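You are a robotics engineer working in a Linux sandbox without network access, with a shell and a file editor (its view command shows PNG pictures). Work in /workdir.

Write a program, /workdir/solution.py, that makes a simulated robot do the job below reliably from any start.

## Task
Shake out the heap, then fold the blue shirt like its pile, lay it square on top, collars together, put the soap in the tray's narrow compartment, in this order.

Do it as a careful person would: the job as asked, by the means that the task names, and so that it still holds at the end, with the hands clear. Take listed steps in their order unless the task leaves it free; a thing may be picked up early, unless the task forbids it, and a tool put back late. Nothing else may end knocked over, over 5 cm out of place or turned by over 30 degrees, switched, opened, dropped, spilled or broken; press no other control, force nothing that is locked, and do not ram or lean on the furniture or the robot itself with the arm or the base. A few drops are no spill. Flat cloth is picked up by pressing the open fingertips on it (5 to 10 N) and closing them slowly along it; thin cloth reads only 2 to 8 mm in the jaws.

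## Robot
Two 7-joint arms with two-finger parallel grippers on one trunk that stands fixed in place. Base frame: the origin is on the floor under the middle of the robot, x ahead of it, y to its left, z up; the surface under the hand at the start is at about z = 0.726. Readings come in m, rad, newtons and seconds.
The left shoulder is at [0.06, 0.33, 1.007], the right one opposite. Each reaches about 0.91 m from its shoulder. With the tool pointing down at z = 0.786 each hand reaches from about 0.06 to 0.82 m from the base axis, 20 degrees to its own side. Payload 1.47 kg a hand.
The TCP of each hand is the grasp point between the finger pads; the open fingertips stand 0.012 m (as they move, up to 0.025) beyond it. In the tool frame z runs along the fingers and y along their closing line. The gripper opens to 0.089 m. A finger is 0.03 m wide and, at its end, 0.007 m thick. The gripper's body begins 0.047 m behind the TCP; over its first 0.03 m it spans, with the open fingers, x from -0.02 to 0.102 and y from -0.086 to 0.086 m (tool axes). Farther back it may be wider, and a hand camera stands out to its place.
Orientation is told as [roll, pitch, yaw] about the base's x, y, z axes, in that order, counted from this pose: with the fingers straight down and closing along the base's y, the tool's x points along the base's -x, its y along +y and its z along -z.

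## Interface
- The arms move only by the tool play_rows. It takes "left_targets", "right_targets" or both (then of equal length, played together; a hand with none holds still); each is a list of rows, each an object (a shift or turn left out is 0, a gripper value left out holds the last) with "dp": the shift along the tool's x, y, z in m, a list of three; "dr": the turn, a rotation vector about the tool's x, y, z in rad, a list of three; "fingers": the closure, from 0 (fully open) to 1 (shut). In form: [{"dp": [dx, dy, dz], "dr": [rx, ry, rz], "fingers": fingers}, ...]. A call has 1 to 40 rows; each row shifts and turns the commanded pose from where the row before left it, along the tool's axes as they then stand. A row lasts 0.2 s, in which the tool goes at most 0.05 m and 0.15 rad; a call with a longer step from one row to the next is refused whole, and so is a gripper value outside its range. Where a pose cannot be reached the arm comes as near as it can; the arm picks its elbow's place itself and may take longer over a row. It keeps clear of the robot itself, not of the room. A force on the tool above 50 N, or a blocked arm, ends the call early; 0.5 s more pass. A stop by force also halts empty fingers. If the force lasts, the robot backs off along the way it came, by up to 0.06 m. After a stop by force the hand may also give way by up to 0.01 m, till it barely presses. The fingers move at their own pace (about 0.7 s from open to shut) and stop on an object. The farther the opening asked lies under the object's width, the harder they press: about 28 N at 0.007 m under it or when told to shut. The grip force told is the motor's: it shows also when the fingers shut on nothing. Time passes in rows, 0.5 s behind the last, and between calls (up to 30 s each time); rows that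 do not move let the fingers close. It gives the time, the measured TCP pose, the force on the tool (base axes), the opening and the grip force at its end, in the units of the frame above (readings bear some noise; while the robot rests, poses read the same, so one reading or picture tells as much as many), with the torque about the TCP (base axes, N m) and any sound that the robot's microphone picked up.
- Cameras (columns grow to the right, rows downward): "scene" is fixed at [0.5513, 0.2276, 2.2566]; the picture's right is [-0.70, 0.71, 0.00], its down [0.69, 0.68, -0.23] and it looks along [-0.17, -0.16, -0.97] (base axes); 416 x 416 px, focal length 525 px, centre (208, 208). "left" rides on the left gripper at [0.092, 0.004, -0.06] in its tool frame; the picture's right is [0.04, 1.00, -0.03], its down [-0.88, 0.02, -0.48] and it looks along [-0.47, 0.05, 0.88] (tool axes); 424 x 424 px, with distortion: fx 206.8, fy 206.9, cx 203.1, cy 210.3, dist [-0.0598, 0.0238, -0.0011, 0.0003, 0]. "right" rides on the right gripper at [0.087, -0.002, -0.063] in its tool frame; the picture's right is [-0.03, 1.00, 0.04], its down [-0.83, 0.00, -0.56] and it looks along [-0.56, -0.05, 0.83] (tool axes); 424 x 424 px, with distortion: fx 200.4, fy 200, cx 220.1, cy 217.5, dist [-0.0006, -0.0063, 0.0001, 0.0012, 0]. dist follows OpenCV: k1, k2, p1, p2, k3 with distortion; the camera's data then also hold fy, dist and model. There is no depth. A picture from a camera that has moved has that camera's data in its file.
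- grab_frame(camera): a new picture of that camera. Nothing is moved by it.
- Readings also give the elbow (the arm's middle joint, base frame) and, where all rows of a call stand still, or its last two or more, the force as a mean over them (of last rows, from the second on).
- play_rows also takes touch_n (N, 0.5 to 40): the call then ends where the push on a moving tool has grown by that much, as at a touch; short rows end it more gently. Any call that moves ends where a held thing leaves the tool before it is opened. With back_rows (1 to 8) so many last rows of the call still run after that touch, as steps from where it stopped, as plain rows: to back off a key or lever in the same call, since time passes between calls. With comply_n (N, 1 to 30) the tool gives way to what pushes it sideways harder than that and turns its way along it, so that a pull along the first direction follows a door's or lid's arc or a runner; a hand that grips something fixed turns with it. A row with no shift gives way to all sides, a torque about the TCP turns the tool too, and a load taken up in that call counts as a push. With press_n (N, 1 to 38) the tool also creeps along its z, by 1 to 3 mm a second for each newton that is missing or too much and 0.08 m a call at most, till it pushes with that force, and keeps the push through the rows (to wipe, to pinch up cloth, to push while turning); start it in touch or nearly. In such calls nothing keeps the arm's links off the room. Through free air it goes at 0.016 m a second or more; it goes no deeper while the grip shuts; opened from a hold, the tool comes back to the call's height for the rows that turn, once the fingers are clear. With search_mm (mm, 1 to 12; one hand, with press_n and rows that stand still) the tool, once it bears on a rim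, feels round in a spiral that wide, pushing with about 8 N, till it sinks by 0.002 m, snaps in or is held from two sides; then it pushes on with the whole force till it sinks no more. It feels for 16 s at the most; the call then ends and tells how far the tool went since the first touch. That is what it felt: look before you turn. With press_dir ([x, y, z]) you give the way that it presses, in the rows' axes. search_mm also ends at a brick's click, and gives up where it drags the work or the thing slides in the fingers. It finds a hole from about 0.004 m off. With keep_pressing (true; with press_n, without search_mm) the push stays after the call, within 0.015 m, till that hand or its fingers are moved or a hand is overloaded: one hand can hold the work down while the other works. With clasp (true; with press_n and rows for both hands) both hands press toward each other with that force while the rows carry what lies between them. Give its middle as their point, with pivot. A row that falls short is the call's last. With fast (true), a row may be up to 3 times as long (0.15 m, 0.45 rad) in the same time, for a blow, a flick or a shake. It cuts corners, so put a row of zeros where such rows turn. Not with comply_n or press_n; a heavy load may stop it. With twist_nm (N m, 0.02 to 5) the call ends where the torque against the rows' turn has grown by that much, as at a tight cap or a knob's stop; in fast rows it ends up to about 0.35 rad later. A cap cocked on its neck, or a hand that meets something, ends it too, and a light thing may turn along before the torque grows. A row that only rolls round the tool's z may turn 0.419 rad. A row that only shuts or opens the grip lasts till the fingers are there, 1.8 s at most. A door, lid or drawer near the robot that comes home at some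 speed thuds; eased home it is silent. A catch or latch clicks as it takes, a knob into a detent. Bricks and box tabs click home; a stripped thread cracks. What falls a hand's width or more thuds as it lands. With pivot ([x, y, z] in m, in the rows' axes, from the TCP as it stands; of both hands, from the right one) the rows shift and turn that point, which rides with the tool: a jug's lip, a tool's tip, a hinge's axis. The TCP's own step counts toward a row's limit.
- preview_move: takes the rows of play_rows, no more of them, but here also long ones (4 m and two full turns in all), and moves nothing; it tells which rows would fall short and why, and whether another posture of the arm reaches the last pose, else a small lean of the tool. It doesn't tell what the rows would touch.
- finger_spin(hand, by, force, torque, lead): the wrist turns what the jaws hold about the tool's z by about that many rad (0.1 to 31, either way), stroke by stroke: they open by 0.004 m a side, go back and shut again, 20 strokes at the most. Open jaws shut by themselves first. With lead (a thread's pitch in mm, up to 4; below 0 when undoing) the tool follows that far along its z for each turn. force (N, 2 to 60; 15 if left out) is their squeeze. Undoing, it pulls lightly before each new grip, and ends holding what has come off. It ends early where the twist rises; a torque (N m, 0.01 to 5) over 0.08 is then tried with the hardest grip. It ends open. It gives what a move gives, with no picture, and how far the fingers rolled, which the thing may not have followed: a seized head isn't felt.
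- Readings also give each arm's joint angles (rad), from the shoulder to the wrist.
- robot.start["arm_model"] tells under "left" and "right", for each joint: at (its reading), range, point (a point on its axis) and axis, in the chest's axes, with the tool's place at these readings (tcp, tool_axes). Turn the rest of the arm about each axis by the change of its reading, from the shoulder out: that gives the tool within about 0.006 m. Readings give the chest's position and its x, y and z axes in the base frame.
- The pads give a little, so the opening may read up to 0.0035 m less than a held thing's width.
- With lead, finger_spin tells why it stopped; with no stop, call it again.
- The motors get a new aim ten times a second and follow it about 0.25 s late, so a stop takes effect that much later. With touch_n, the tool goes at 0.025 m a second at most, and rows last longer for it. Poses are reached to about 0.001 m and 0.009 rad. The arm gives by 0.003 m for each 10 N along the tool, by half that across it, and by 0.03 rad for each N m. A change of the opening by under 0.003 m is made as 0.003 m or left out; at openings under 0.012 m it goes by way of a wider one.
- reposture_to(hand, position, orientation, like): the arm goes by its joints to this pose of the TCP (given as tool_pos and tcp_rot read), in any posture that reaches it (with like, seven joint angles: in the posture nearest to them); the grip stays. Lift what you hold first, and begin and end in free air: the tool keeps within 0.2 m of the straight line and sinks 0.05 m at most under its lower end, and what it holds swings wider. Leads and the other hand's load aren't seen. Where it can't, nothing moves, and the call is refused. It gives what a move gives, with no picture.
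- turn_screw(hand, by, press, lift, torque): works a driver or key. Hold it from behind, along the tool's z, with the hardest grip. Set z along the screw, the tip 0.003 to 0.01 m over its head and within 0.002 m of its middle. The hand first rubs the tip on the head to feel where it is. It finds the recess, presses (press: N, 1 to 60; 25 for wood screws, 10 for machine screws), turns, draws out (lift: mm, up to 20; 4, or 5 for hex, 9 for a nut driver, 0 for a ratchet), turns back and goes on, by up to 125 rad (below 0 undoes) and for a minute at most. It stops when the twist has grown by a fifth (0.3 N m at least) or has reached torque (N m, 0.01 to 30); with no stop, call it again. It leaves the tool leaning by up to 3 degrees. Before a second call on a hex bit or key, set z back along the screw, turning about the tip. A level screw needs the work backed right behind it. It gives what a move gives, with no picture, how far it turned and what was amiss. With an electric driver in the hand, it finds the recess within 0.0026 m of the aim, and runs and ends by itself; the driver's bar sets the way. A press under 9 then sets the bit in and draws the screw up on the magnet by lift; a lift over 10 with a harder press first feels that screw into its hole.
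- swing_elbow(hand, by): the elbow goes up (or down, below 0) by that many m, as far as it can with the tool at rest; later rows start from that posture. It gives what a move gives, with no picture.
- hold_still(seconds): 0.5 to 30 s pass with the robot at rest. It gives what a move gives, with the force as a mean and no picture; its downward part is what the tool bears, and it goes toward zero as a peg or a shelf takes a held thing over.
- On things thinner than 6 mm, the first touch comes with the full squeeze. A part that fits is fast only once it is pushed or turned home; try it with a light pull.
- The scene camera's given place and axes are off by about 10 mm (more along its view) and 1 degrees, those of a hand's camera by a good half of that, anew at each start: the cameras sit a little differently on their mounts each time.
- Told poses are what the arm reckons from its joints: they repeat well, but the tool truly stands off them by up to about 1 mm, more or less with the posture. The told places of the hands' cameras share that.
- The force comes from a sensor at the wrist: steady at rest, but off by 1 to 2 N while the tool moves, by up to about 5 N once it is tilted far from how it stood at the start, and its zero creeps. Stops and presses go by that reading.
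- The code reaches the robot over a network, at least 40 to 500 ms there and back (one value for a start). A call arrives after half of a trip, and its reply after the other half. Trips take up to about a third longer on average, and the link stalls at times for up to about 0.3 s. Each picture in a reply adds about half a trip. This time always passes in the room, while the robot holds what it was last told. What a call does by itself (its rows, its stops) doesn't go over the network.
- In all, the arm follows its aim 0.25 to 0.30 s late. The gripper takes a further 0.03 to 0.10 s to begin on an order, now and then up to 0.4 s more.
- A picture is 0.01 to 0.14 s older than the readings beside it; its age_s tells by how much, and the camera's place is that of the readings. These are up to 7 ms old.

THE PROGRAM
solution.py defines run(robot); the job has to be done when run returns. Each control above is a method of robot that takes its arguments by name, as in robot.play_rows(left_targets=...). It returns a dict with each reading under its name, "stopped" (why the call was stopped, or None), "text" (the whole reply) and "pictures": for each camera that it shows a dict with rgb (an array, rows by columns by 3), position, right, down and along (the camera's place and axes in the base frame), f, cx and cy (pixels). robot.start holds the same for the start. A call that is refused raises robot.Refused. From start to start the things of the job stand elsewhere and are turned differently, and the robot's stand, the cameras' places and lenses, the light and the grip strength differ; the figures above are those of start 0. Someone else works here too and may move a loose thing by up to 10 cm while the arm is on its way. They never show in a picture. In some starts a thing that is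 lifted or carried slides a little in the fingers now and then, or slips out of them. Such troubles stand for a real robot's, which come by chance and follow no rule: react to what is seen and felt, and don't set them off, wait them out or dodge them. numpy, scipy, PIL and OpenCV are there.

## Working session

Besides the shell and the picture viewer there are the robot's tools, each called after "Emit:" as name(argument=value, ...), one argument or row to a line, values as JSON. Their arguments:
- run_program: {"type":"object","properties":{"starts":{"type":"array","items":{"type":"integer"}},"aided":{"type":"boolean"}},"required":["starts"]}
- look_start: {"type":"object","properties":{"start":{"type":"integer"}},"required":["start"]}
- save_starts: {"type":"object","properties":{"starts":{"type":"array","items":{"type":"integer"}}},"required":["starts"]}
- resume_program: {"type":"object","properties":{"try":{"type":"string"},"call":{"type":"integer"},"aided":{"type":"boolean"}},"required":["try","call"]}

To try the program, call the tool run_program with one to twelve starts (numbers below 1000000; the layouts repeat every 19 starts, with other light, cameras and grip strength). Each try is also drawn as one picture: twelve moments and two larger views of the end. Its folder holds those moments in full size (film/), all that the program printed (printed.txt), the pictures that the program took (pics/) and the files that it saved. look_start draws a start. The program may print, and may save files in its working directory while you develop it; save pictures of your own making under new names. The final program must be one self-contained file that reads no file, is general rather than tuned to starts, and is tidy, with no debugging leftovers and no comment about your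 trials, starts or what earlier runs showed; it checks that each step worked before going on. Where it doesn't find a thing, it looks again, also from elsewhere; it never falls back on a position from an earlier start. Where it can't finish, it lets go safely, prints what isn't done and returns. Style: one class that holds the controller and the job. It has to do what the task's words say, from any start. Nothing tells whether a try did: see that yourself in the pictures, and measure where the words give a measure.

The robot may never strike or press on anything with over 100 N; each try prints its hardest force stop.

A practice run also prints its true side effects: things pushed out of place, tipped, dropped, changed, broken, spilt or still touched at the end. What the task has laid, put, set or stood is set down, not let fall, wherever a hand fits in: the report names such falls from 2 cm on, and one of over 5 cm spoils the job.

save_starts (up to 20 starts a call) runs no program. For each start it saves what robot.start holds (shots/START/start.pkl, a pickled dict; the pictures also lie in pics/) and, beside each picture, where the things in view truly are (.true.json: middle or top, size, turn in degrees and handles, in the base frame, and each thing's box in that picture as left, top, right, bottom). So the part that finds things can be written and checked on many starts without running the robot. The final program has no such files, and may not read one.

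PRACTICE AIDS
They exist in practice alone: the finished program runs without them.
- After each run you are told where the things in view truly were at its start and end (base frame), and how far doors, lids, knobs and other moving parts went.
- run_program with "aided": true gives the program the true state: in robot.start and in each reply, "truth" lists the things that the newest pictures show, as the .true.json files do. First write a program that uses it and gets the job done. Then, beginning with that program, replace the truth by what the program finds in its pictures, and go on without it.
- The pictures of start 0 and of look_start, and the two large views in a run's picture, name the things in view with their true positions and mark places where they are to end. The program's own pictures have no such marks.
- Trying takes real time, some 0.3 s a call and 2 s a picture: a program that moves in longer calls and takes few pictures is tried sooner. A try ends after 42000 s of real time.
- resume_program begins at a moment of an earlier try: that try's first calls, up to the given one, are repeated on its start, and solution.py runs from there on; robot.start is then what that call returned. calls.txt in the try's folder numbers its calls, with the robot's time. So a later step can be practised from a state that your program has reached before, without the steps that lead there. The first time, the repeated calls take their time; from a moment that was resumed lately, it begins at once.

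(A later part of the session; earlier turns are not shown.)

```bash
cd /workdir; cat src/a_head.py src/b_ctrl.py
```

```text
"""Shake out a heaped shirt, fold it like its pile, stack it there, and put the soap in the tray."""
from collections import namedtuple
from contextlib import suppress
from itertools import product, starmap

import cv2
import numpy as np
from scipy import ndimage, optimize
from scipy.spatial.transform import Rotation

HANDS = ("left", "right")
CAMERAS = HANDS + ("scene",)
OTHER = {"left": "right", "right": "left"}
SIDE = {"left": 1, "right": -1}
TOLD_ZERO = np.diag([-1.0, 1.0, -1.0])      # tool axes at a told orientation of zero
CAMERA_AHEAD = np.diag([1.0, -1.0, -1.0])   # tool axes with the fingers down and the camera towards +x
UPPER_ARM, FOREARM = 0.2977, 0.351
WRIST_TO_TIP = (0.076, 0.272)               # along the tool's x and z
TIP_TO_CAMERA = (0.09, 0.0, -0.085)
FINGERTIP = 0.025                           # shut fingertips beyond the TCP
JAWS = 0.089
REACH = 0.909
HALF_BENCH = 0.6
WALL_SIDE = 0.52                            # the left hand keeps to the right of this v
TRAY_RIM, SOAP_TOP, PILE_TOP = 0.017, 0.026, 0.043

# The cut of the shirt: length from the hem, and half width, from the hem's corner to the collar.
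HALF_CUT = np.array([[0, 0.241], [0.392, 0.241], [0.380, 0.292], [0.503, 0.368], [0.668, 0.073], [0.65, 0.025]])
CUT = np.vstack([HALF_CUT, HALF_CUT[::-1] * [1, -1]])
SHOULDER = np.array([0.58, 0.23])
HALF_BODY = np.vstack([np.linspace([0, 0.02], [0, 0.21], 8), np.linspace([0.02, 0.241], [0.36, 0.241], 12), np.linspace([0.602, 0.19], HALF_CUT[4], 5)])
BODY = np.vstack([HALF_BODY, HALF_BODY[::-1] * [1, -1]])      # the rim that shows wherever the sleeves lie
HALF_COLLAR = np.array([[-0.022, 0.008], [-0.02, 0.025], [-0.012, 0.052], [0, 0.076], [-0.019, 0.094], [-0.028, 0.112], [-0.038, 0.132]])
COLLAR = np.vstack([HALF_COLLAR, HALF_COLLAR * [1, -1]])      # the rim round the collar, from the middle between its tips
SHIRT_LENGTH = 0.675

Box = namedtuple("Box", "centre angle size")


class Trouble(Exception):
    """A step did not work."""


def unit(angle):
    return np.stack([np.cos(angle), np.sin(angle)], -1)


def heading(vector):
    vector = np.asarray(vector)
    return np.arctan2(vector[..., 1], vector[..., 0])


def wrap(angle, near=0.0, period=2 * np.pi):
    return (angle - near + period / 2) % period - period / 2 + near


def norm(vector):
    return np.linalg.norm(vector, axis=-1)


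def tool_axes(yaw, lean):
    """Tool turned by yaw about the vertical, then tipped so that its fingers lean along the 2-vector lean."""
    yaw, lean = np.asarray(yaw, float), np.asarray(lean, float)
    zero = np.zeros_like(yaw)
    tip = Rotation.from_rotvec(np.stack([lean[..., 1], -lean[..., 0], zero], -1))
    return tip * Rotation.from_rotvec(np.stack([zero, zero, yaw], -1)) * Rotation.from_matrix(CAMERA_AHEAD)


def as_goal(pose):
    return dict(at=pose[:3], yaw=pose[3], lean=pose[4:])


def project(picture, points):
    """Pixel (column, row) of base-frame points; far outside the picture for those the lens cannot see."""
    rays = np.asarray(points, float) - picture["position"]
    depth = np.maximum(rays @ picture["along"], 1e-3)
    x, y = rays @ picture["right"] / depth, rays @ picture["down"] / depth
    k1, k2, p1, p2, k3 = picture.get("dist", np.zeros(5))
    r2 = np.minimum(x * x + y * y, 3.0)
    gain = 1 + r2 * (k1 + r2 * (k2 + r2 * k3))
    x, y = x * gain + 2 * p1 * x * y + p2 * (r2 + 2 * x * x), y * gain + p1 * (r2 + 2 * y * y) + 2 * p2 * x * y
    pixels = np.stack([picture["cx"] + picture["f"] * x, picture["cy"] + picture.get("fy", picture["f"]) * y], -1)
    return np.where(r2[..., None] < 3.0, pixels - 0.5, -1e3)


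def camera_axes(picture):
    return np.stack([picture["right"], picture["down"], picture["along"]], 1)


def remounted(picture, error):
    """The picture with its camera turned and shifted along its own axes by the six values of error."""
    axes = camera_axes(picture)
    right, down, along = (axes @ Rotation.from_rotvec(error[:3]).as_matrix()).T
    return {**picture, "position": picture["position"] + axes @ error[3:], "right": right, "down": down, "along": along}


def blur(image, sigma):
    return cv2.GaussianBlur(image.astype(np.float32), (0, 0), sigma)


def grown(mask, cells):
    """The mask widened by so many cells, or narrowed if that is below zero."""
    if cells < 0:
        return ~grown(~mask, -cells)
    return cv2.distanceTransform((~mask).astype(np.uint8), cv2.DIST_L2, 5) <= cells


def colour_ratio(image, over, under):
    """Log ratio of two colour channels: it hardly changes with the brightness."""
    image = blur(image, 0.8) + 4
    return np.log(image[..., over] / image[..., under])


def largest_blob(mask, clean=3):
    mask = cv2.morphologyEx(mask.astype(np.uint8), cv2.MORPH_OPEN, np.ones((clean, clean), np.uint8))
    outlines, _ = cv2.findContours(mask, cv2.RETR_EXTERNAL, cv2.CHAIN_APPROX_NONE)
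    blob = np.zeros_like(mask)
    if outlines:
        cv2.drawContours(blob, [max(outlines, key=cv2.contourArea)], 0, 1, -1)
    return blob > 0


def flat_axes(angle):
    """Rows: the direction of this heading, and the one to its left."""
    return unit(angle + np.array([0, np.pi / 2]))


def corners(box):
    return box.centre + np.array([[1, 1], [1, -1], [-1, -1], [-1, 1]]) * box.size / 2 @ flat_axes(box.angle)


def box_around(points, near):
    """The box around points that hugs most of their hull, its length taken along the side nearest to the heading near."""
    angles = near + np.arange(-np.pi / 4, np.pi / 4, 0.003)
    hull = turned(resampled(cv2.convexHull(points.astype(np.float32))[:, 0], 0.002)[:, None], -angles)
    angle = angles[np.minimum(hull - hull.min(0), hull.max(0) - hull).min(-1).clip(0, 0.008).sum(0).argmin()]
    local = turned(points, -angle)
    return Box((local.min(0) + local.max(0)) / 2 @ flat_axes(angle), angle, np.ptp(local, axis=0))


def resampled(outline, spacing):
    """Evenly spaced points round a closed outline."""
    outline = np.vstack([outline, outline[:1]])
    run = np.r_[0, np.cumsum(norm(np.diff(outline, axis=0)))]
    return np.stack([np.interp(np.arange(0, run[-1], spacing), run, column) for column in outline.T], -1)


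def depth_map(mask, cell):
    """How far each cell lies inside the mask; below zero outside it."""
    inner, outer = (cv2.distanceTransform(part.astype(np.uint8), cv2.DIST_L2, 5) for part in (mask, ~mask))
    return (inner - outer) * cell


def lattice(*ranges):
    """All combinations of values from these ranges, one to a row."""
    return np.stack(np.meshgrid(*ranges), -1).reshape(-1, len(ranges))


def turned(points, angle):
    c, s = np.cos(angle), np.sin(angle)
    return np.stack([c * points[..., 0] - s * points[..., 1], s * points[..., 0] + c * points[..., 1]], -1)


class ShirtJob:
    """Controller and job. Places are given in the bench frame: u inwards from the bench's near edge,
    v to the left of its middle, h above its top."""

    CELL = 0.002
    MAP_U = np.arange(0.80, -0.12, -CELL)
    MAP_V = np.arange(0.70, -0.76, -CELL)

    def __init__(self, robot):
        self.robot = robot
        self.state = robot.start
        self.shoulder = {h: np.array([0.06, 0.33 * SIDE[h], 1.007]) for h in HANDS}
        self.chance = np.random.default_rng(0)
        self.cells = np.stack(np.meshgrid(self.MAP_U, self.MAP_V, indexing="ij"), -1)
        self.shakes_left, self.turnovers = 32, 0
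        self.forget()

    def forget(self):
        """Know nothing of the room but that there is a bench ahead."""
        self.origin, self.turn = np.array([0.25, -0.15, 0.726]), 0.0
        self.mount, self.bench_blue = {camera: np.zeros(6) for camera in CAMERAS}, {}
        self.tray = self.tray_home = self.pile = self.basket = self.basket_home = self.basket_rim = self.soap_place = None

    # ---------------------------------------------------------------- frames and motion

    def call(self, control, **arguments):
        try:
            reply = getattr(self.robot, control)(**arguments)
        except self.robot.Refused as refusal:
            raise Trouble(str(refusal)) from refusal
        if "left_tool_pos" in reply:
            self.state = reply
        return reply

    def bench_axes(self):
        c, s = np.cos(self.turn), np.sin(self.turn)
        return np.array([[c, -s, 0], [s, c, 0], [0, 0, 1]])

    def to_base(self, points):
        return np.asarray(points, float) @ self.bench_axes().T + self.origin

    def to_bench(self, points):
        return (np.asarray(points, float) - self.origin) @ self.bench_axes()

    def axes(self, hand):
        """Tool axes of a hand in the base frame, as columns."""
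        return Rotation.from_euler("xyz", self.state[hand + "_tcp_rot"]).as_matrix() @ TOLD_ZERO

    def place(self, hand):
        """Place of a hand's fingertips."""
        return self.to_bench(self.state[hand + "_tool_pos"] + FINGERTIP * self.axes(hand)[:, 2])

    def force(self, hand):
        return np.array(self.state[hand + "_wrist_force"]) @ self.bench_axes()

    def holds(self, hand):
        return 0.0008 < self.state[hand + "_gripper_width"] < 0.025

    def holds_soap(self, hand):
        return 0.019 < self.state[hand + "_gripper_width"] < 0.06 and self.state[hand + "_finger_force"] > 5

    def from_shoulder(self, hand, points):
        return np.asarray(points, float) - self.to_bench(self.shoulder[hand])[:np.shape(points)[-1]]

    def outward(self, hand, points):
        """Heading from a hand's shoulder to these places."""
        return heading(self.from_shoulder(hand, points))

    def pose(self, hand):
        """(u, v, h, yaw, lean along u, lean along v) of a hand."""
        axes = self.bench_axes().T @ self.axes(hand)
        flat = norm(axes[:2, 2])
        lean = axes[:2, 2] / max(flat, 1e-9) * np.arctan2(flat, -axes[2, 2])
        camera = CAMERA_AHEAD @ tool_axes(0.0, lean).inv().apply(axes[:, 0])
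        place = self.place(hand)
        return np.r_[place, wrap(heading(camera), self.outward(hand, place)), lean]

    def reachable(self, hand, poses):
        """The poses, drawn in to the arm's reach and leaning outwards or inwards as far as that takes."""
        poses = np.array(poses, float)
        arm = self.from_shoulder(hand, poses[:, :3])
        excess = np.maximum(1 - np.sqrt(REACH ** 2 - arm[:, 2] ** 2) / norm(arm[:, :2]), 0)
        poses[:, :2] -= arm[:, :2] * excess[:, None]
        arm = self.from_shoulder(hand, poses[:, :3])
        length, tool = norm(arm), np.hypot(*WRIST_TO_TIP)
        wrist = np.interp(length, [0.765, 0.919], [0.605, 0.642])
        slack = np.arccos(np.clip((length ** 2 + tool ** 2 - wrist ** 2) / (2 * length * tool), -1, 1))
        least = np.arccos(-arm[:, 2] / norm(arm)) - np.arctan2(*WRIST_TO_TIP) - slack
        room = (norm(arm[:, :2]) - np.interp(arm[:, 2], [0.0, 0.3], [0.19, 0.12])) / tool
        most = np.arcsin(np.minimum(room, 0.9)) + 5 * np.maximum(room - 0.9, 0) - np.arctan2(*WRIST_TO_TIP)
        out = unit(heading(arm))
        lean = (poses[:, 4:] * out).sum(1)
        poses[:, 4:] += out * (np.maximum(np.minimum(lean, most), least) - lean)[:, None]
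        return poses

    def move(self, *legs, speed=0.5, **options):
        """Play legs one after the other. A leg maps hands to their goals (at, yaw, lean, gap; each optional)
        and may give its own speed or least number of rows. A goal with a place and no lean is upright.
        Tells whether the hands got there."""
        hands = [h for h in HANDS if any(h in leg for leg in legs)]
        track = {h: [self.pose(h)] for h in hands}
        gaps = {h: [] for h in hands}
        share = np.linspace(0, 1, 25)
        for leg in legs:
            step = 0.198 * min(leg.get("speed", speed), 0.24 if options else 0.74)
            swing = 0.14 if step < 0.05 else 0.36
            lines, cost = {}, np.full(len(share) - 1, 1e-9)
            for h in hands:
                goal, first = leg.get(h, {}), track[h][-1]
                at = goal.get("at", first[:3])
                last = np.r_[at, goal.get("yaw", first[3]), goal.get("lean", (0, 0) if "at" in goal else first[4:])]
                fit = (lambda poses: self.reachable(h, poses)) if "at" in goal else np.array
                lines[h] = fit(first + share[:, None] * (fit([last])[0] - first))
                lines[h] += (1 - share[:, None]) * (first - lines[h][0])
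                axes = tool_axes(lines[h][:, 3], lines[h][:, 4:])
                cost = np.max([cost, (axes[:-1].inv() * axes[1:]).magnitude() / swing,
                               norm(np.diff(lines[h][:, :3] - axes.apply([0, 0, FINGERTIP]), axis=0)) / step], 0)
            cost = np.r_[0, np.cumsum(cost)]
            marks = np.linspace(0, cost[-1], max(leg.get("rows", 1), int(np.ceil(cost[-1]))) + 1)[1:]
            for h in hands:
                track[h] += list(np.stack([np.interp(marks, cost, column) for column in lines[h].T], -1))
                gaps[h] += [leg.get(h, {}).get("gap")] * len(marks)
        rows = {}
        for h in hands:
            poses = np.array(track[h])
            axes = tool_axes(poses[:, 3], poses[:, 4:])
            shifts = axes[:-1].inv().apply(np.diff(poses[:, :3] - axes.apply([0, 0, FINGERTIP]), axis=0))
            turns = (axes[:-1].inv() * axes[1:]).as_rotvec()
            if norm(shifts).max() > 0.0499 or norm(turns).max() > 0.1499:
                options["fast"] = True
            rows[h] = [{"dp": dp.tolist(), "dr": dr.tolist(), **({} if gap is None else {"fingers": 1 - float(gap) / JAWS})}
                       for dp, dr, gap in zip(shifts, turns, gaps[h])]
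        for start in range(0, len(rows[hands[0]]), 40):
            reply = self.call("play_rows", **{h + "_targets": rows[h][start:start + 40] for h in hands}, **options)
            if reply["stopped"] or any(norm(self.place(h) - track[h][:start + 41][-1][:3]) > 0.035 for h in hands):
                return False
        return True

    def go(self, *legs, **options):
        if not self.move(*legs, **options):
            raise Trouble(self.state["stopped"] or "a hand fell short of its goal")

    def shifted(self, hand, by, **more):
        """A goal that keeps the hand's lean."""
        return dict(at=self.place(hand) + by, lean=self.pose(hand)[4:], **more)

    def arm_line(self, hand, pose):
        """Shoulder, elbow, wrist and fingertips at a pose, with the elbow straight above the line to the wrist."""
        shoulder = self.to_bench(self.shoulder[hand])
        wrist = pose[:3] - tool_axes(pose[3], pose[4:]).apply([WRIST_TO_TIP[0], 0, WRIST_TO_TIP[1]])
        arm = wrist - shoulder
        slope = np.arcsin(arm[2] / norm(arm)) + np.arccos(np.clip((arm @ arm + UPPER_ARM ** 2 - FOREARM ** 2) / (2 * UPPER_ARM * norm(arm)), -1, 1))
        return np.array([shoulder, shoulder + UPPER_ARM * np.r_[np.cos(slope) * unit(heading(arm)), np.sin(slope)], wrist, pose[:3]])

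    def reposture(self, hand, pose):
        """Go to a pose by the joints, ending with the elbow straight above the line to the wrist."""
        shoulder, elbow, wrist, _ = self.arm_line(hand, pose)
        out = heading(wrist - shoulder)
        lift = np.arctan2((elbow - shoulder)[:2] @ unit(out), (elbow - shoulder)[2]) - 0.177
        bend = np.arccos(np.clip((elbow - shoulder) @ (wrist - elbow) / UPPER_ARM / norm(wrist - elbow), -1, 1)) + 0.4
        like = [-SIDE[hand] * (out + self.turn), lift, 0, bend, 0, np.pi - pose[4:] @ unit(out) - lift - bend, SIDE[hand] * wrap(pose[3] - out)]
        axes = self.bench_axes() @ tool_axes(pose[3], pose[4:]).as_matrix()
        self.call("reposture_to", hand=hand, position=(self.to_base(pose[:3]) - FINGERTIP * axes[:, 2]).tolist(), like=[float(q) for q in like],
                  orientation=Rotation.from_matrix(axes @ TOLD_ZERO).as_euler("xyz").tolist())

    def travel(self, goals):
        """Take empty hands through free air to their goals by the joints, which keeps the elbows up."""
        for hands in (list(goals), list(goals)[::-1]):
            try:
                for h in hands:
                    pose = self.reachable(h, [[*goals[h]["at"], goals[h]["yaw"], *goals[h].get("lean", (0, 0))]])[0]
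                    if norm(pose - self.pose(h)) > 0.03:
                        self.reposture(h, pose)
                return
            except Trouble:
                pass
        self.go(goals)

    def straighten(self, hand):
        """Bring back an elbow that has wandered sideways; the hand has to be in free air."""
        joints = self.state[hand + "_joint angles"]
        if max(abs(joints[2]), abs(joints[4])) > (0.3 if self.to_bench(self.shoulder[hand])[1] > WALL_SIDE - 0.11 else 0.7):
            self.reposture(hand, self.pose(hand))

    def farthest(self, hand, v, height, spare=0.015):
        """The greatest u that a hand reaches at this v and height."""
        shoulder = self.to_bench(self.shoulder[hand])
        return shoulder[0] + np.sqrt(max((REACH - spare) ** 2 - (v - shoulder[1]) ** 2 - (height - shoulder[2]) ** 2, 0))

    def level_grip(self, hand, at, yaw, **more):
        """A goal near this yaw with both fingertips equally high, leaning only as far as the reach demands."""
        out = self.outward(hand, at)
        lean = self.reachable(hand, [[*at, 0, 0, 0]])[0, 4:] @ unit(out)
        if abs(lean) > 0.03:
            play = np.interp(abs(lean), [0.3, 0.8], [0.7, 0.2])
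            yaw = np.clip(wrap(yaw, out, np.pi), out - play, out + play)
            lean /= np.cos(yaw - out)
        return dict(at=np.add(at, [0, 0, 0.015 * abs(np.sin(lean))]), yaw=yaw, lean=lean * unit(yaw), **more)
```

```bash
cd /workdir; cat src/c_cam.py src/d_find.py src/e_cloth.py
```

```text
    # ---------------------------------------------------------------- cameras

    def picture(self, camera):
        return {**remounted(self.call("grab_frame", camera=camera)["pictures"][camera], self.mount[camera]), "camera": camera}

    def view_pose(self, hand, eye, target, yaw=None):
        """The pose that has a hand's camera at eye, with the target in the middle of what the fingers leave free."""
        yaw = self.outward(hand, target) if yaw is None else yaw
        lean = (np.arctan2(np.subtract(target, eye[:2]) @ unit(yaw), eye[2]) + 0.33) * unit(yaw)
        return self.reachable(hand, [[*(eye - tool_axes(yaw, lean).apply(TIP_TO_CAMERA)), yaw, *lean]])[0]

    def pose_above(self, hand, target, height):
        arm = self.from_shoulder(hand, target)
        back = norm(arm) - np.clip(norm(arm) - 0.2 * height, 0.38, 0.72)
        return self.view_pose(hand, np.r_[target - back * unit(heading(arm)), height], target)

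    def rest_pose(self, hand):
        """At rest the left hand watches the free part of the bench and the right one the tray."""
        if hand == "left":
            return self.view_pose(hand, np.array([0.12, 0.17, 0.68]), [0.29, 0.17], 0.0)
        return self.pose_above(hand, self.tray.centre if self.tray else np.array([0.29, -0.4]), 0.66)

    def rest(self, *hands):
        self.travel({h: as_goal(self.rest_pose(h)) for h in hands or HANDS})

    def look_at(self, hand, target, height):
        self.travel({hand: as_goal(self.pose_above(hand, target, height))})
        return self.picture(hand)

    def top_view(self, picture, height=0.003):
        """The picture laid on the map of the bench at this height, and which cells it covers."""
        coarse = cv2.resize(self.cells, None, fx=0.2, fy=0.2, interpolation=cv2.INTER_AREA)
        pixels = project(picture, self.to_base(np.dstack([coarse, np.full(coarse.shape[:2], height)])))
        pixels = cv2.resize(pixels.astype(np.float32), self.cells.shape[1::-1], interpolation=cv2.INTER_LINEAR)
        seen = ((pixels > 1) & (pixels < len(picture["rgb"]) - 2)).all(-1)
        return cv2.remap(np.ascontiguousarray(picture["rgb"]), pixels, None, cv2.INTER_LINEAR), seen

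    def bench_grain(self, picture):
        """The mottling of the bench top in a picture, and where that top is bare."""
        view, seen = self.top_view(picture, 0.0)
        u, v = self.cells[..., 0], self.cells[..., 1]
        area = seen & (u > 0.02) & (u < 0.75) & (v > -0.6) & (v < 0.45)
        grey = np.log(view.sum(-1) + 12.0)
        bare = area.copy()
        for tone, spread in ((colour_ratio(view, 2, 0), 0.22), (grey, 0.6)):
            bare &= np.abs(blur(tone, 2) - np.median(tone[area & (np.abs(v) < 0.3)])) < spread
        return np.tanh((blur(grey, 1.8) - blur(grey, 8)) / 0.04), bare

    def calibrate(self, shots):
        """Find how the cameras sit on their mounts, and the bench's height, from patches of the bench top
        that two pictures share."""
        half, search = 20, 18
        grains = [self.bench_grain(picture) for _, picture in shots]
        pairs, places = [], []
        for a, (grain_a, bare_a) in enumerate(grains):
            for b, (grain_b, bare_b) in enumerate(grains[:a]):
                shared = grown(bare_a & bare_b, -half)
                for row, column in np.argwhere(shared[40:-40:16, 40:-40:16]) * 16 + 40:
                    around = lambda image, r: image[row - r:row + r + 1, column - r:column + r + 1]
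                    match = cv2.matchTemplate(around(grain_b, half + search), around(grain_a, half), cv2.TM_CCOEFF_NORMED)
                    i, j = np.unravel_index(match.argmax(), match.shape)
                    if match[i, j] > 0.55 and 0 < min(i, j) and max(i, j) < 2 * search and (match > 0.85 * match[i, j]).sum() < 40:
                        peak = [(line[2] - line[0]) / (4 * line[1] - 2 * line[0] - 2 * line[2] + 1e-9)
                                for line in (match[i - 1:i + 2, j], match[i, j - 1:j + 2])]
                        at = self.cells[row, column]
                        pairs.append((a, b))
                        places.append([[*at, 0], [*(at - (np.array([i, j]) + peak - search) * self.CELL), 0]])
        if len(pairs) < 40:
            raise Trouble("the bench top is not seen well enough")
        pairs, places = np.array(pairs), self.to_base(places)
        axes = np.array([camera_axes(picture) for _, picture in shots])[pairs]
        eyes = np.array([picture["position"] for _, picture in shots])[pairs]
        cameras = np.array([CAMERAS.index(camera) for camera, _ in shots])[pairs]
        rays = np.einsum("nkji,nkj->nki", axes, places - eyes)
        doubt = np.r_[np.repeat([0.012, 0.005, 0.012, 0.005, 0.02, 0.015], 3), 0.015]

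        def misfit(scaled):
            errors = (scaled * doubt)[:-1].reshape(-1, 6)
            turned = np.einsum("nkij,nkj->nki", axes @ Rotation.from_rotvec(errors[:, :3]).as_matrix()[cameras], rays)
            moved = eyes + np.einsum("nkij,nkj->nki", axes, errors[cameras, 3:])
            hits = moved + turned * (self.origin[2] + scaled[-1] * doubt[-1] - moved[..., 2:]) / turned[..., 2:]
            return (hits[:, 0] - hits[:, 1])[:, :2]

        scaled = np.zeros(len(doubt))
        for tolerance in (0.03, 0.01, 0.005, 0.003, 0.002, 0.0015):
            weight = 1 / (1 + (norm(misfit(scaled)) / tolerance) ** 2)[:, None] / tolerance
            scaled = optimize.least_squares(lambda x: np.r_[(misfit(x) * weight).ravel(), x], scaled, max_nfev=4).x
        self.mount = dict(zip(CAMERAS, (scaled * doubt)[:-1].reshape(-1, 6)))
        self.origin[2] += scaled[-1] * doubt[-1]

    # ---------------------------------------------------------------- finding the rigid things

    def sample(self, image, points):
        """Values of a map at places on the bench."""
        index = (self.cells[0, 0] - points) / self.CELL
        return ndimage.map_coordinates(image.astype(np.float32), np.moveaxis(index, -1, 0), order=1, mode="nearest")

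    def inside(self, box, margin=0.0):
        return (np.abs((self.cells - box.centre) @ flat_axes(box.angle).T) < box.size / 2 + margin).all(-1)

    def tints(self, picture, height):
        """Maps of how much bluer and how much greener than the bench top things are. A camera's first picture
        tells how blue that top looks to it."""
        view, seen = self.top_view(picture, height)
        blue, green = colour_ratio(view, 2, 0), colour_ratio(view, 1, 0)
        u, v = self.cells[..., 0], self.cells[..., 1]
        bluest = self.bench_blue.get(picture["camera"], 0.05) + 0.2
        bench = seen & (u > 0) & (u < 0.75) & (np.abs(v) < 0.55) & (blue > -0.7) & (blue < bluest) & (view.max(-1) < 220)
        if not bench.any():
            raise Trouble("the bench is not in view")
        self.bench_blue.setdefault(picture["camera"], np.median(blue[bench]))
        return [(tint - np.median(tint[bench])) * seen for tint in (blue, green)]

    def find_tray(self, picture, near):
        """The tray's box. Once its size is known, it is placed by its narrow compartment, which no shirt hides."""
        blue, green = self.tints(picture, TRAY_RIM)
        orange = -np.max([blue + green, 2.5 * blue, 5 * green], 0)
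        orange = orange > np.clip(0.45 * np.percentile(orange, 99.3), 0.35, 0.7)
        orange &= grown(largest_blob(grown(orange, 12) | (blue > 0.4) & grown(orange, 90)), 2)
        orange &= grown(grown(orange, -2), 6)
        if orange.sum() < 1500:
            return None
        seen = box_around(self.cells[orange], near)
        if not self.tray_home:
            return seen if 1.35 < seen.size[0] / seen.size[1] < 1.75 and 0.25 < seen.size[1] < 0.38 else None
        missing = self.tray_home.size - seen.size
        if abs(missing[1]) > 0.03 or missing[0] < -0.03:
            return None
        return Box(seen.centre + missing[0] / 2 * unit(seen.angle), seen.angle, self.tray_home.size)

    def find_pile(self, picture, tray, height=0.04):
        blue, _ = self.tints(picture, height)
        pile = largest_blob((blue > 0.15) & self.inside(tray, 0.01), 7)
        return box_around(self.cells[pile], tray.angle) if pile.sum() * self.CELL ** 2 > 0.07 else None

    def find_soap(self, picture):
        blue, green = self.tints(picture, SOAP_TOP)
        green = blur(np.minimum(green - 0.6 * blue, green), 1.5) * (np.abs(self.cells[..., 1]) < 0.6) * (self.cells[..., 0] > -0.04)
        soap = green > max(0.12, 0.4 * green.max())
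        soap = largest_blob(grown(grown(soap, 4), -4), 5)
        if not 0.001 < soap.sum() * self.CELL ** 2 < 0.008:
            return None
        box = box_around(self.cells[soap], 0.0)
        return box if box.size[0] > box.size[1] else box_around(self.cells[soap], np.pi / 2)

    def lines_in(self, pictures, height, feature):
        """Map of the lines that the pictures agree on at this height."""
        total, count = 0.0, 0.3
        for picture in pictures:
            view, seen = self.top_view(picture, height)
            seen = grown(seen, -5)
            total, count = total + np.tanh(feature(np.log(view + 8.0))) * seen, count + seen
        return total / count

    def find_bench(self, pictures, tray):
        """Put the bench frame, which is roughly right already, on the bench's near and right edges."""
        def edge(axis, offsets, stretch, angles):
            steps = self.lines_in(pictures, 0.0, lambda view: norm(np.gradient(blur(view, 1.5), axis=axis)) / 0.06)
            grid = np.stack(np.meshgrid(offsets, stretch, indexing="ij")[::1 - 2 * axis], -1)
            score = np.array([np.percentile(self.sample(steps, grid @ flat_axes(a)), [15, 30, 50], axis=1).mean(0) for a in angles])
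            best = score.max(0)
            row = np.nonzero((best == ndimage.maximum_filter1d(best, 11)) & (best >= (0.6, 1)[axis] * best.max()))[0][-1]
            return offsets[row], angles[score[:, row].argmax()]

        near, angle = edge(0, np.arange(-0.08, 0.06, 0.002), np.arange(-0.2, 0.35, 0.01), np.arange(-0.15, 0.15, 0.004))
        side = (corners(tray) @ flat_axes(angle)[1]).min()
        right, _ = edge(1, side - np.arange(0.006, 0.09, 0.002), near + np.arange(0.02, 0.78, 0.01), [angle])
        self.shift_frame(np.array([near, right + HALF_BENCH]) @ flat_axes(angle), angle)

    def shift_frame(self, origin, angle):
        self.origin = self.to_base([*origin, 0])
        self.turn += angle

    def find_basket(self, pictures, near, heights):
        """The basket's rim, a thin bright line, within 0.1 m of a place: its box and its height."""
        offsets = np.arange(-0.28, 0.28, 0.003)
        grid = np.stack(np.meshgrid(offsets, offsets, indexing="ij"), -1)
        best = (0.2, None, None)
        for height in heights:
            rim = self.lines_in(pictures, height, lambda view: (blur(view, 1) - blur(view, 3)).mean(-1) / 0.06)
            for angle in np.arange(-0.7, 0.7, 0.02):
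                turned = self.sample(rim, near + grid @ flat_axes(angle))
                sides = []
                for lines, run, halves in ((turned, 55, range(40, 60)), (turned.T, 75, range(31, 46))):
                    lines = ndimage.uniform_filter1d(lines, run, axis=1, mode="constant")
                    pairs = np.array([np.roll(lines, k // 2, 0) + np.roll(lines, -k // 2, 0) for k in range(2 * halves[0], 2 * halves[-1])])
                    sides.append((pairs.max(0), pairs.argmax(0) + 2 * halves[0]))
                score = (sides[0][0] + sides[1][0].T) / 4 * (np.abs(grid) < 0.11).all(-1)
                i, j = np.unravel_index(score.argmax(), score.shape)
                if score[i, j] > best[0]:
                    size = 0.003 * np.array([sides[0][1][i, j], sides[1][1][j, i]])
                    best = (score[i, j], Box(near + grid[i, j] @ flat_axes(angle), angle, size), height)
        return best[1:]

    # ---------------------------------------------------------------- finding the shirt

    def lookup(self, image, points):
        """Values of a map in the cells nearest to these places."""
        index = ((self.cells[0, 0] - points) / self.CELL + 0.5).astype(int)
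        return image[index[..., 0].clip(0, image.shape[0] - 1), index[..., 1].clip(0, image.shape[1] - 1)]

    def drawn(self, outline):
        mask = np.zeros(self.cells.shape[:2], np.uint8)
        return cv2.fillPoly(mask, [np.round((self.cells[0, 0] - outline) / self.CELL).astype(np.int32)[:, ::-1].copy()], 1) > 0

    def outline(self, mask, spacing):
        columns, rows = max(cv2.findContours(mask.astype(np.uint8), cv2.RETR_EXTERNAL, cv2.CHAIN_APPROX_NONE)[0], key=len)[:, 0].T
        return resampled(self.cells[rows, columns][::3], spacing)

    def match_cut(self, cloth):
        """Lay the shirt's cut on the cloth, doubled over where the cloth's near edge is. Gives the pose of the cut
        (the middle of its hem and its heading), where that edge is, and how much stays unexplained."""
        cut, depth = depth_map(self.drawn(CUT), self.CELL), depth_map(cloth, self.CELL)
        crease = np.percentile(np.where(cloth, self.cells[..., 0], 1).min(0)[cloth.any(0)], 40)
        rim, inner = self.outline(cloth, 0.02), self.cells[::22, ::22][cloth[::22, ::22]]
        rim = rim[rim[:, 0] > crease + 0.03]
        weight = np.minimum(rim[:, 0] - crease, 0.25)
        seen = np.vstack([rim, inner])
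        seen = np.stack([seen, seen * [-1, 1] + [2 * crease, 0]])[:, None]
        pattern = self.cells[::26, ::26][cut[::26, ::26] > 0]

        def misfit(poses):
            covered = self.lookup(cut, turned(seen - poses[:, None, :2], -poses[:, 2:])).max(0)
            laid = turned(pattern, poses[:, 2:]) + poses[:, None, :2]
            laid[..., 0] = crease + np.abs(laid[..., 0] - crease)
            off = np.abs(covered[:, :len(rim)])
            return (off / (off + 0.015) @ weight / weight.sum() + (-covered[:, len(rim):] / 0.03).clip(0, 1).mean(1)
                    + (-self.lookup(depth, laid) / 0.05).clip(0, 1).mean(1))

        grid = lattice(crease + np.arange(0, 0.42, 0.04), inner[:, 1].mean() + np.arange(-0.12, 0.13, 0.04), np.arange(0, 2 * np.pi, 0.13))
        from_middle = lambda poses: poses - np.c_[0.35 * unit(poses[:, 2]), np.zeros(len(poses))]
        cost = misfit(from_middle(grid))
        for keep, spread in zip((150, 100, 60, 40, 30, 20, 12, 8, 6, 4), 0.02 * 0.78 ** np.arange(10)):
            trials = grid[np.argsort(cost)[:keep], None] + self.chance.normal(size=(keep, 14, 3)) * [1, 1, 3] * spread * (np.arange(14) > 0)[:, None]
            cost = misfit(from_middle(trials.reshape(-1, 3))).reshape(keep, -1)
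            grid, cost = trials[np.arange(keep), cost.argmin(1)], cost.min(1)
        return from_middle(grid)[cost.argmin()], crease, cost.min()

    def fit_outline(self, cloth, outline, pose):
        """Shift and turn an outline from a pose till it lies on the cloth's rim: its pose, and how far off each point stays."""
        depth = depth_map(cloth, self.CELL)
        off = lambda pose: self.sample(depth, pose[:2] + turned(outline, pose[2]))
        for tolerance in (0.05, 0.008):
            pose = optimize.least_squares(off, pose, loss="soft_l1", f_scale=tolerance, x_scale=[1, 1, 3],
                                          jac=lambda pose: optimize.approx_fprime(pose, off, 0.002)).x
        return pose, off(pose)

    def extent(self, cloth, axis, at):
        """From where to where the cloth reaches along an axis of the bench, at this value of the other one."""
        places = self.cells[cloth & (np.abs(self.cells[..., 1 - axis] - at) < 0.008)]
        if not len(places):
            raise Trouble("the shirt is not where it was laid")
        return np.array([places[:, axis].min(), places[:, axis].max()])

    def find_cloth(self, picture, height=0.005):
        """Map of the loose shirt in a picture."""
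        blue, _ = self.tints(picture, height)
        pile = corners(self.pile)
        eye = self.to_bench(picture["position"])
        pile = np.vstack([pile, eye[:2] + (pile - eye[:2]) * eye[2] / (eye[2] - PILE_TOP)]).astype(np.float32)
        free = ~grown(self.drawn(cv2.convexHull(pile)[:, 0]), 5) & (self.cells[..., 0] > -0.02) & (np.abs(self.cells[..., 1]) < HALF_BENCH + 0.01)
        cloth = largest_blob((blue > max(0.25, 0.5 * np.percentile(blue[free], 98))) & free, 5)
        return cloth & (blue[cloth].sum() > 0.36 * cloth.sum())

    def locate_shirt(self):
        """Map of the loose shirt from the first camera that sees enough of it on the bench; else an empty one."""
        for camera in CAMERAS:
            cloth = self.find_cloth(self.picture(camera))
            if (grown(cloth, -12) & self.bare_bench()).any():
                return cloth
        return np.zeros_like(cloth)

    def find_collar(self, cloth, near, search):
        """The pose of the collar on the cloth's rim, within so much of a pose."""
        poses = near + lattice(*[np.linspace(-search, search, 61)] * 2, np.arange(-0.4, 0.41, 0.05))
        rims = poses[:, None, :2] + turned(COLLAR, poses[:, 2:])
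        cost = np.abs(self.lookup(depth_map(cloth, self.CELL), rims)).clip(0, 0.015) + ~self.lookup(cloth, rims - 0.02 * unit(poses[:, 2:]))
        return poses[cost.sum(1).argmin()]

    def neckline(self, picture, collar, height, search):
        """How plainly (0 to 1) the deep neckline of the front shows near the collar's pose: the edge of its band, and the seam beside that."""
        view, _ = self.top_view(picture, height)
        cloth = grown(self.tints(picture, height)[0] > 0.25, -3)
        slope = np.stack(np.gradient(-blur(np.log(view.sum(-1) + 10.0), 0.8)), -1) * cloth[..., None]
        slope -= blur(slope, 2)
        slope /= np.hypot(norm(slope), 0.006)[..., None]
        t = np.linspace(-0.85, 0.85, 30)
        places = collar[:2] + lattice(*[np.arange(-search, search + 0.001, 0.002)] * 2)[:, None]
        best = 0.0
        for depth, width, skew in product((0.072, 0.079, 0.086), (0.068, 0.074, 0.08), (-0.1, 0, 0.1)):
            arc = turned(np.stack([depth * (np.abs(t) ** 2.3 - 1), width * t], -1), collar[2] + skew)
            out = unit(heading(np.gradient(arc, axis=0)) + np.pi / 2)
            edge, before_seam, after_seam = ((self.lookup(slope, places + arc + by * out) * out).sum(-1) ** 3 for by in (0, 0.0183, 0.0237))
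            best = max(best, (0.44 * edge + 0.28 * (after_seam - before_seam)).mean(1).max())
        return best

    def front_shows(self, pose):
        """Look from close by at the collar of the shirt that lies at this pose: how plainly its front shows."""
        collar = pose + np.r_[SHIRT_LENGTH * unit(pose[2]), 0]
        picture = self.look_at("left" if np.sin(pose[2]) > 0 else "right", collar[:2] - 0.08 * unit(pose[2]), 0.3)
        return self.neckline(picture, self.find_collar(self.tints(picture, 0.005)[0] > 0.3, collar, 0.12), 0.005, 0.01)

    def hold_near(self, cloth, point, inset=0.02):
        """The place nearest to a point that lies far enough inside the cloth for a pinch."""
        places = self.cells[(depth_map(cloth, self.CELL) > inset) & self.bare_bench()]
        if not len(places):
            raise Trouble("no part of the shirt lies where it can be pinched")
        return places[norm(places - np.asarray(point)[..., None, :]).argmin(-1)]

    def bare_bench(self):
        """Where the fingers can press on the bench itself."""
        return (self.cells[..., 0] > 0.012) & (self.cells[..., 1] < WALL_SIDE + 0.015) & ~self.inside(self.tray, 0.042) & ~self.inside(self.basket, 0.04)

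    def can_pinch(self, grips):
        """Whether the hands reach these places together."""
        lines = []
        for hand, place in grips.items():
            if not 0.2 < norm(self.from_shoulder(hand, place)) < 0.85:
                return False
            goal = self.level_grip(hand, [*place, 0], self.outward(hand, place))
            line = self.arm_line(hand, np.r_[goal["at"], goal["yaw"], goal["lean"]])
            camera = goal["at"] + tool_axes(goal["yaw"], goal["lean"]).apply(TIP_TO_CAMERA)
            lines.append(np.vstack([np.linspace(line[:-1], line[1:], 8).reshape(-1, 3), camera, goal["at"] + [0, 0, 0.1]]))
        return len(lines) < 2 or norm(lines[0][:, None] - lines[1]).min() > 0.15

    def best_grips(self, cloth, pose, crease):
        """The two single-layer places on the cloth's rim that come nearest to a corner of the hem and the shoulder
        of the same side: the grips, their distance in the cut, how far they are from those two, and the sag that makes
        up for the hem that a pinch at the doubled near edge gathers."""
        rim = resampled(CUT, 0.012)
        laid = turned(rim, pose[2]) + pose[:2]
        twin = turned(laid * [-1, 1] + [2 * crease, 0] - pose[:2], -pose[2])
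        laid[:, 0] = crease + np.abs(laid[:, 0] - crease)
        near = laid[:, 0] < crease + 0.05
        single = (self.lookup(depth_map(self.drawn(CUT), self.CELL), twin) < -0.012) | near
        places = np.where(near[:, None], self.hold_near(cloth, laid, 0.012), self.hold_near(cloth, laid))
        doubt = 2 * np.abs(self.lookup(depth_map(cloth, self.CELL), laid)) + ~single
        cost = np.min([(norm((rim - HALF_CUT[0] * side) * [1.5, 5]) + doubt)[:, None] + norm(rim - SHOULDER * side) + doubt
                       for side in np.array([[1, 1], [1, -1]])], 0) + 0.3 * np.outer(near, near) + (norm(rim[:, None] - rim) < 0.46)
        for hem, shoulder in np.transpose(np.unravel_index(np.argsort(cost, axis=None)[:(cost < 0.45).sum()], cost.shape)):
            for hand in HANDS if places[hem, 1] > places[shoulder, 1] else HANDS[::-1]:
                grips = {h: places[hem if h == hand else shoulder] for h in HANDS}
                if self.can_pinch(grips):
                    return grips, norm(rim[hem] - rim[shoulder]) - 0.04, cost[hem, shoulder], 0.065 * SIDE[hand] * near[hem]
        return None, None, None, None

    def loose_end(self, cloth, near=None):
        """Which hand pinches a corner that sticks out of the cloth, where and how high; if a place is given, the corner
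        near it. A shirt that is not on the bench is felt for on the pile."""
        if not cloth.any():
            return "right", self.pile.centre, PILE_TOP + 0.006
        rim = self.outline(cloth, 0.01)
        places = self.hold_near(cloth, rim)
        cost = self.lookup(blur(cloth, 18), rim) + 0.22 * (rim[:, 0] < 0.1) + 0.02 * self.chance.normal(size=len(rim))
        if near is not None:
            cost += 3 * norm(rim - near)
        stretch = np.array([norm(self.from_shoulder(h, places)) for h in HANDS])
        for index in np.argsort(cost + (stretch.min(0) - 0.6).clip(0, 0.1)):
            hand = HANDS[stretch[:, index].argmin()]
            if self.can_pinch({hand: places[index]}):
                return hand, places[index], 0.003
        raise Trouble("the shirt is out of reach")
```

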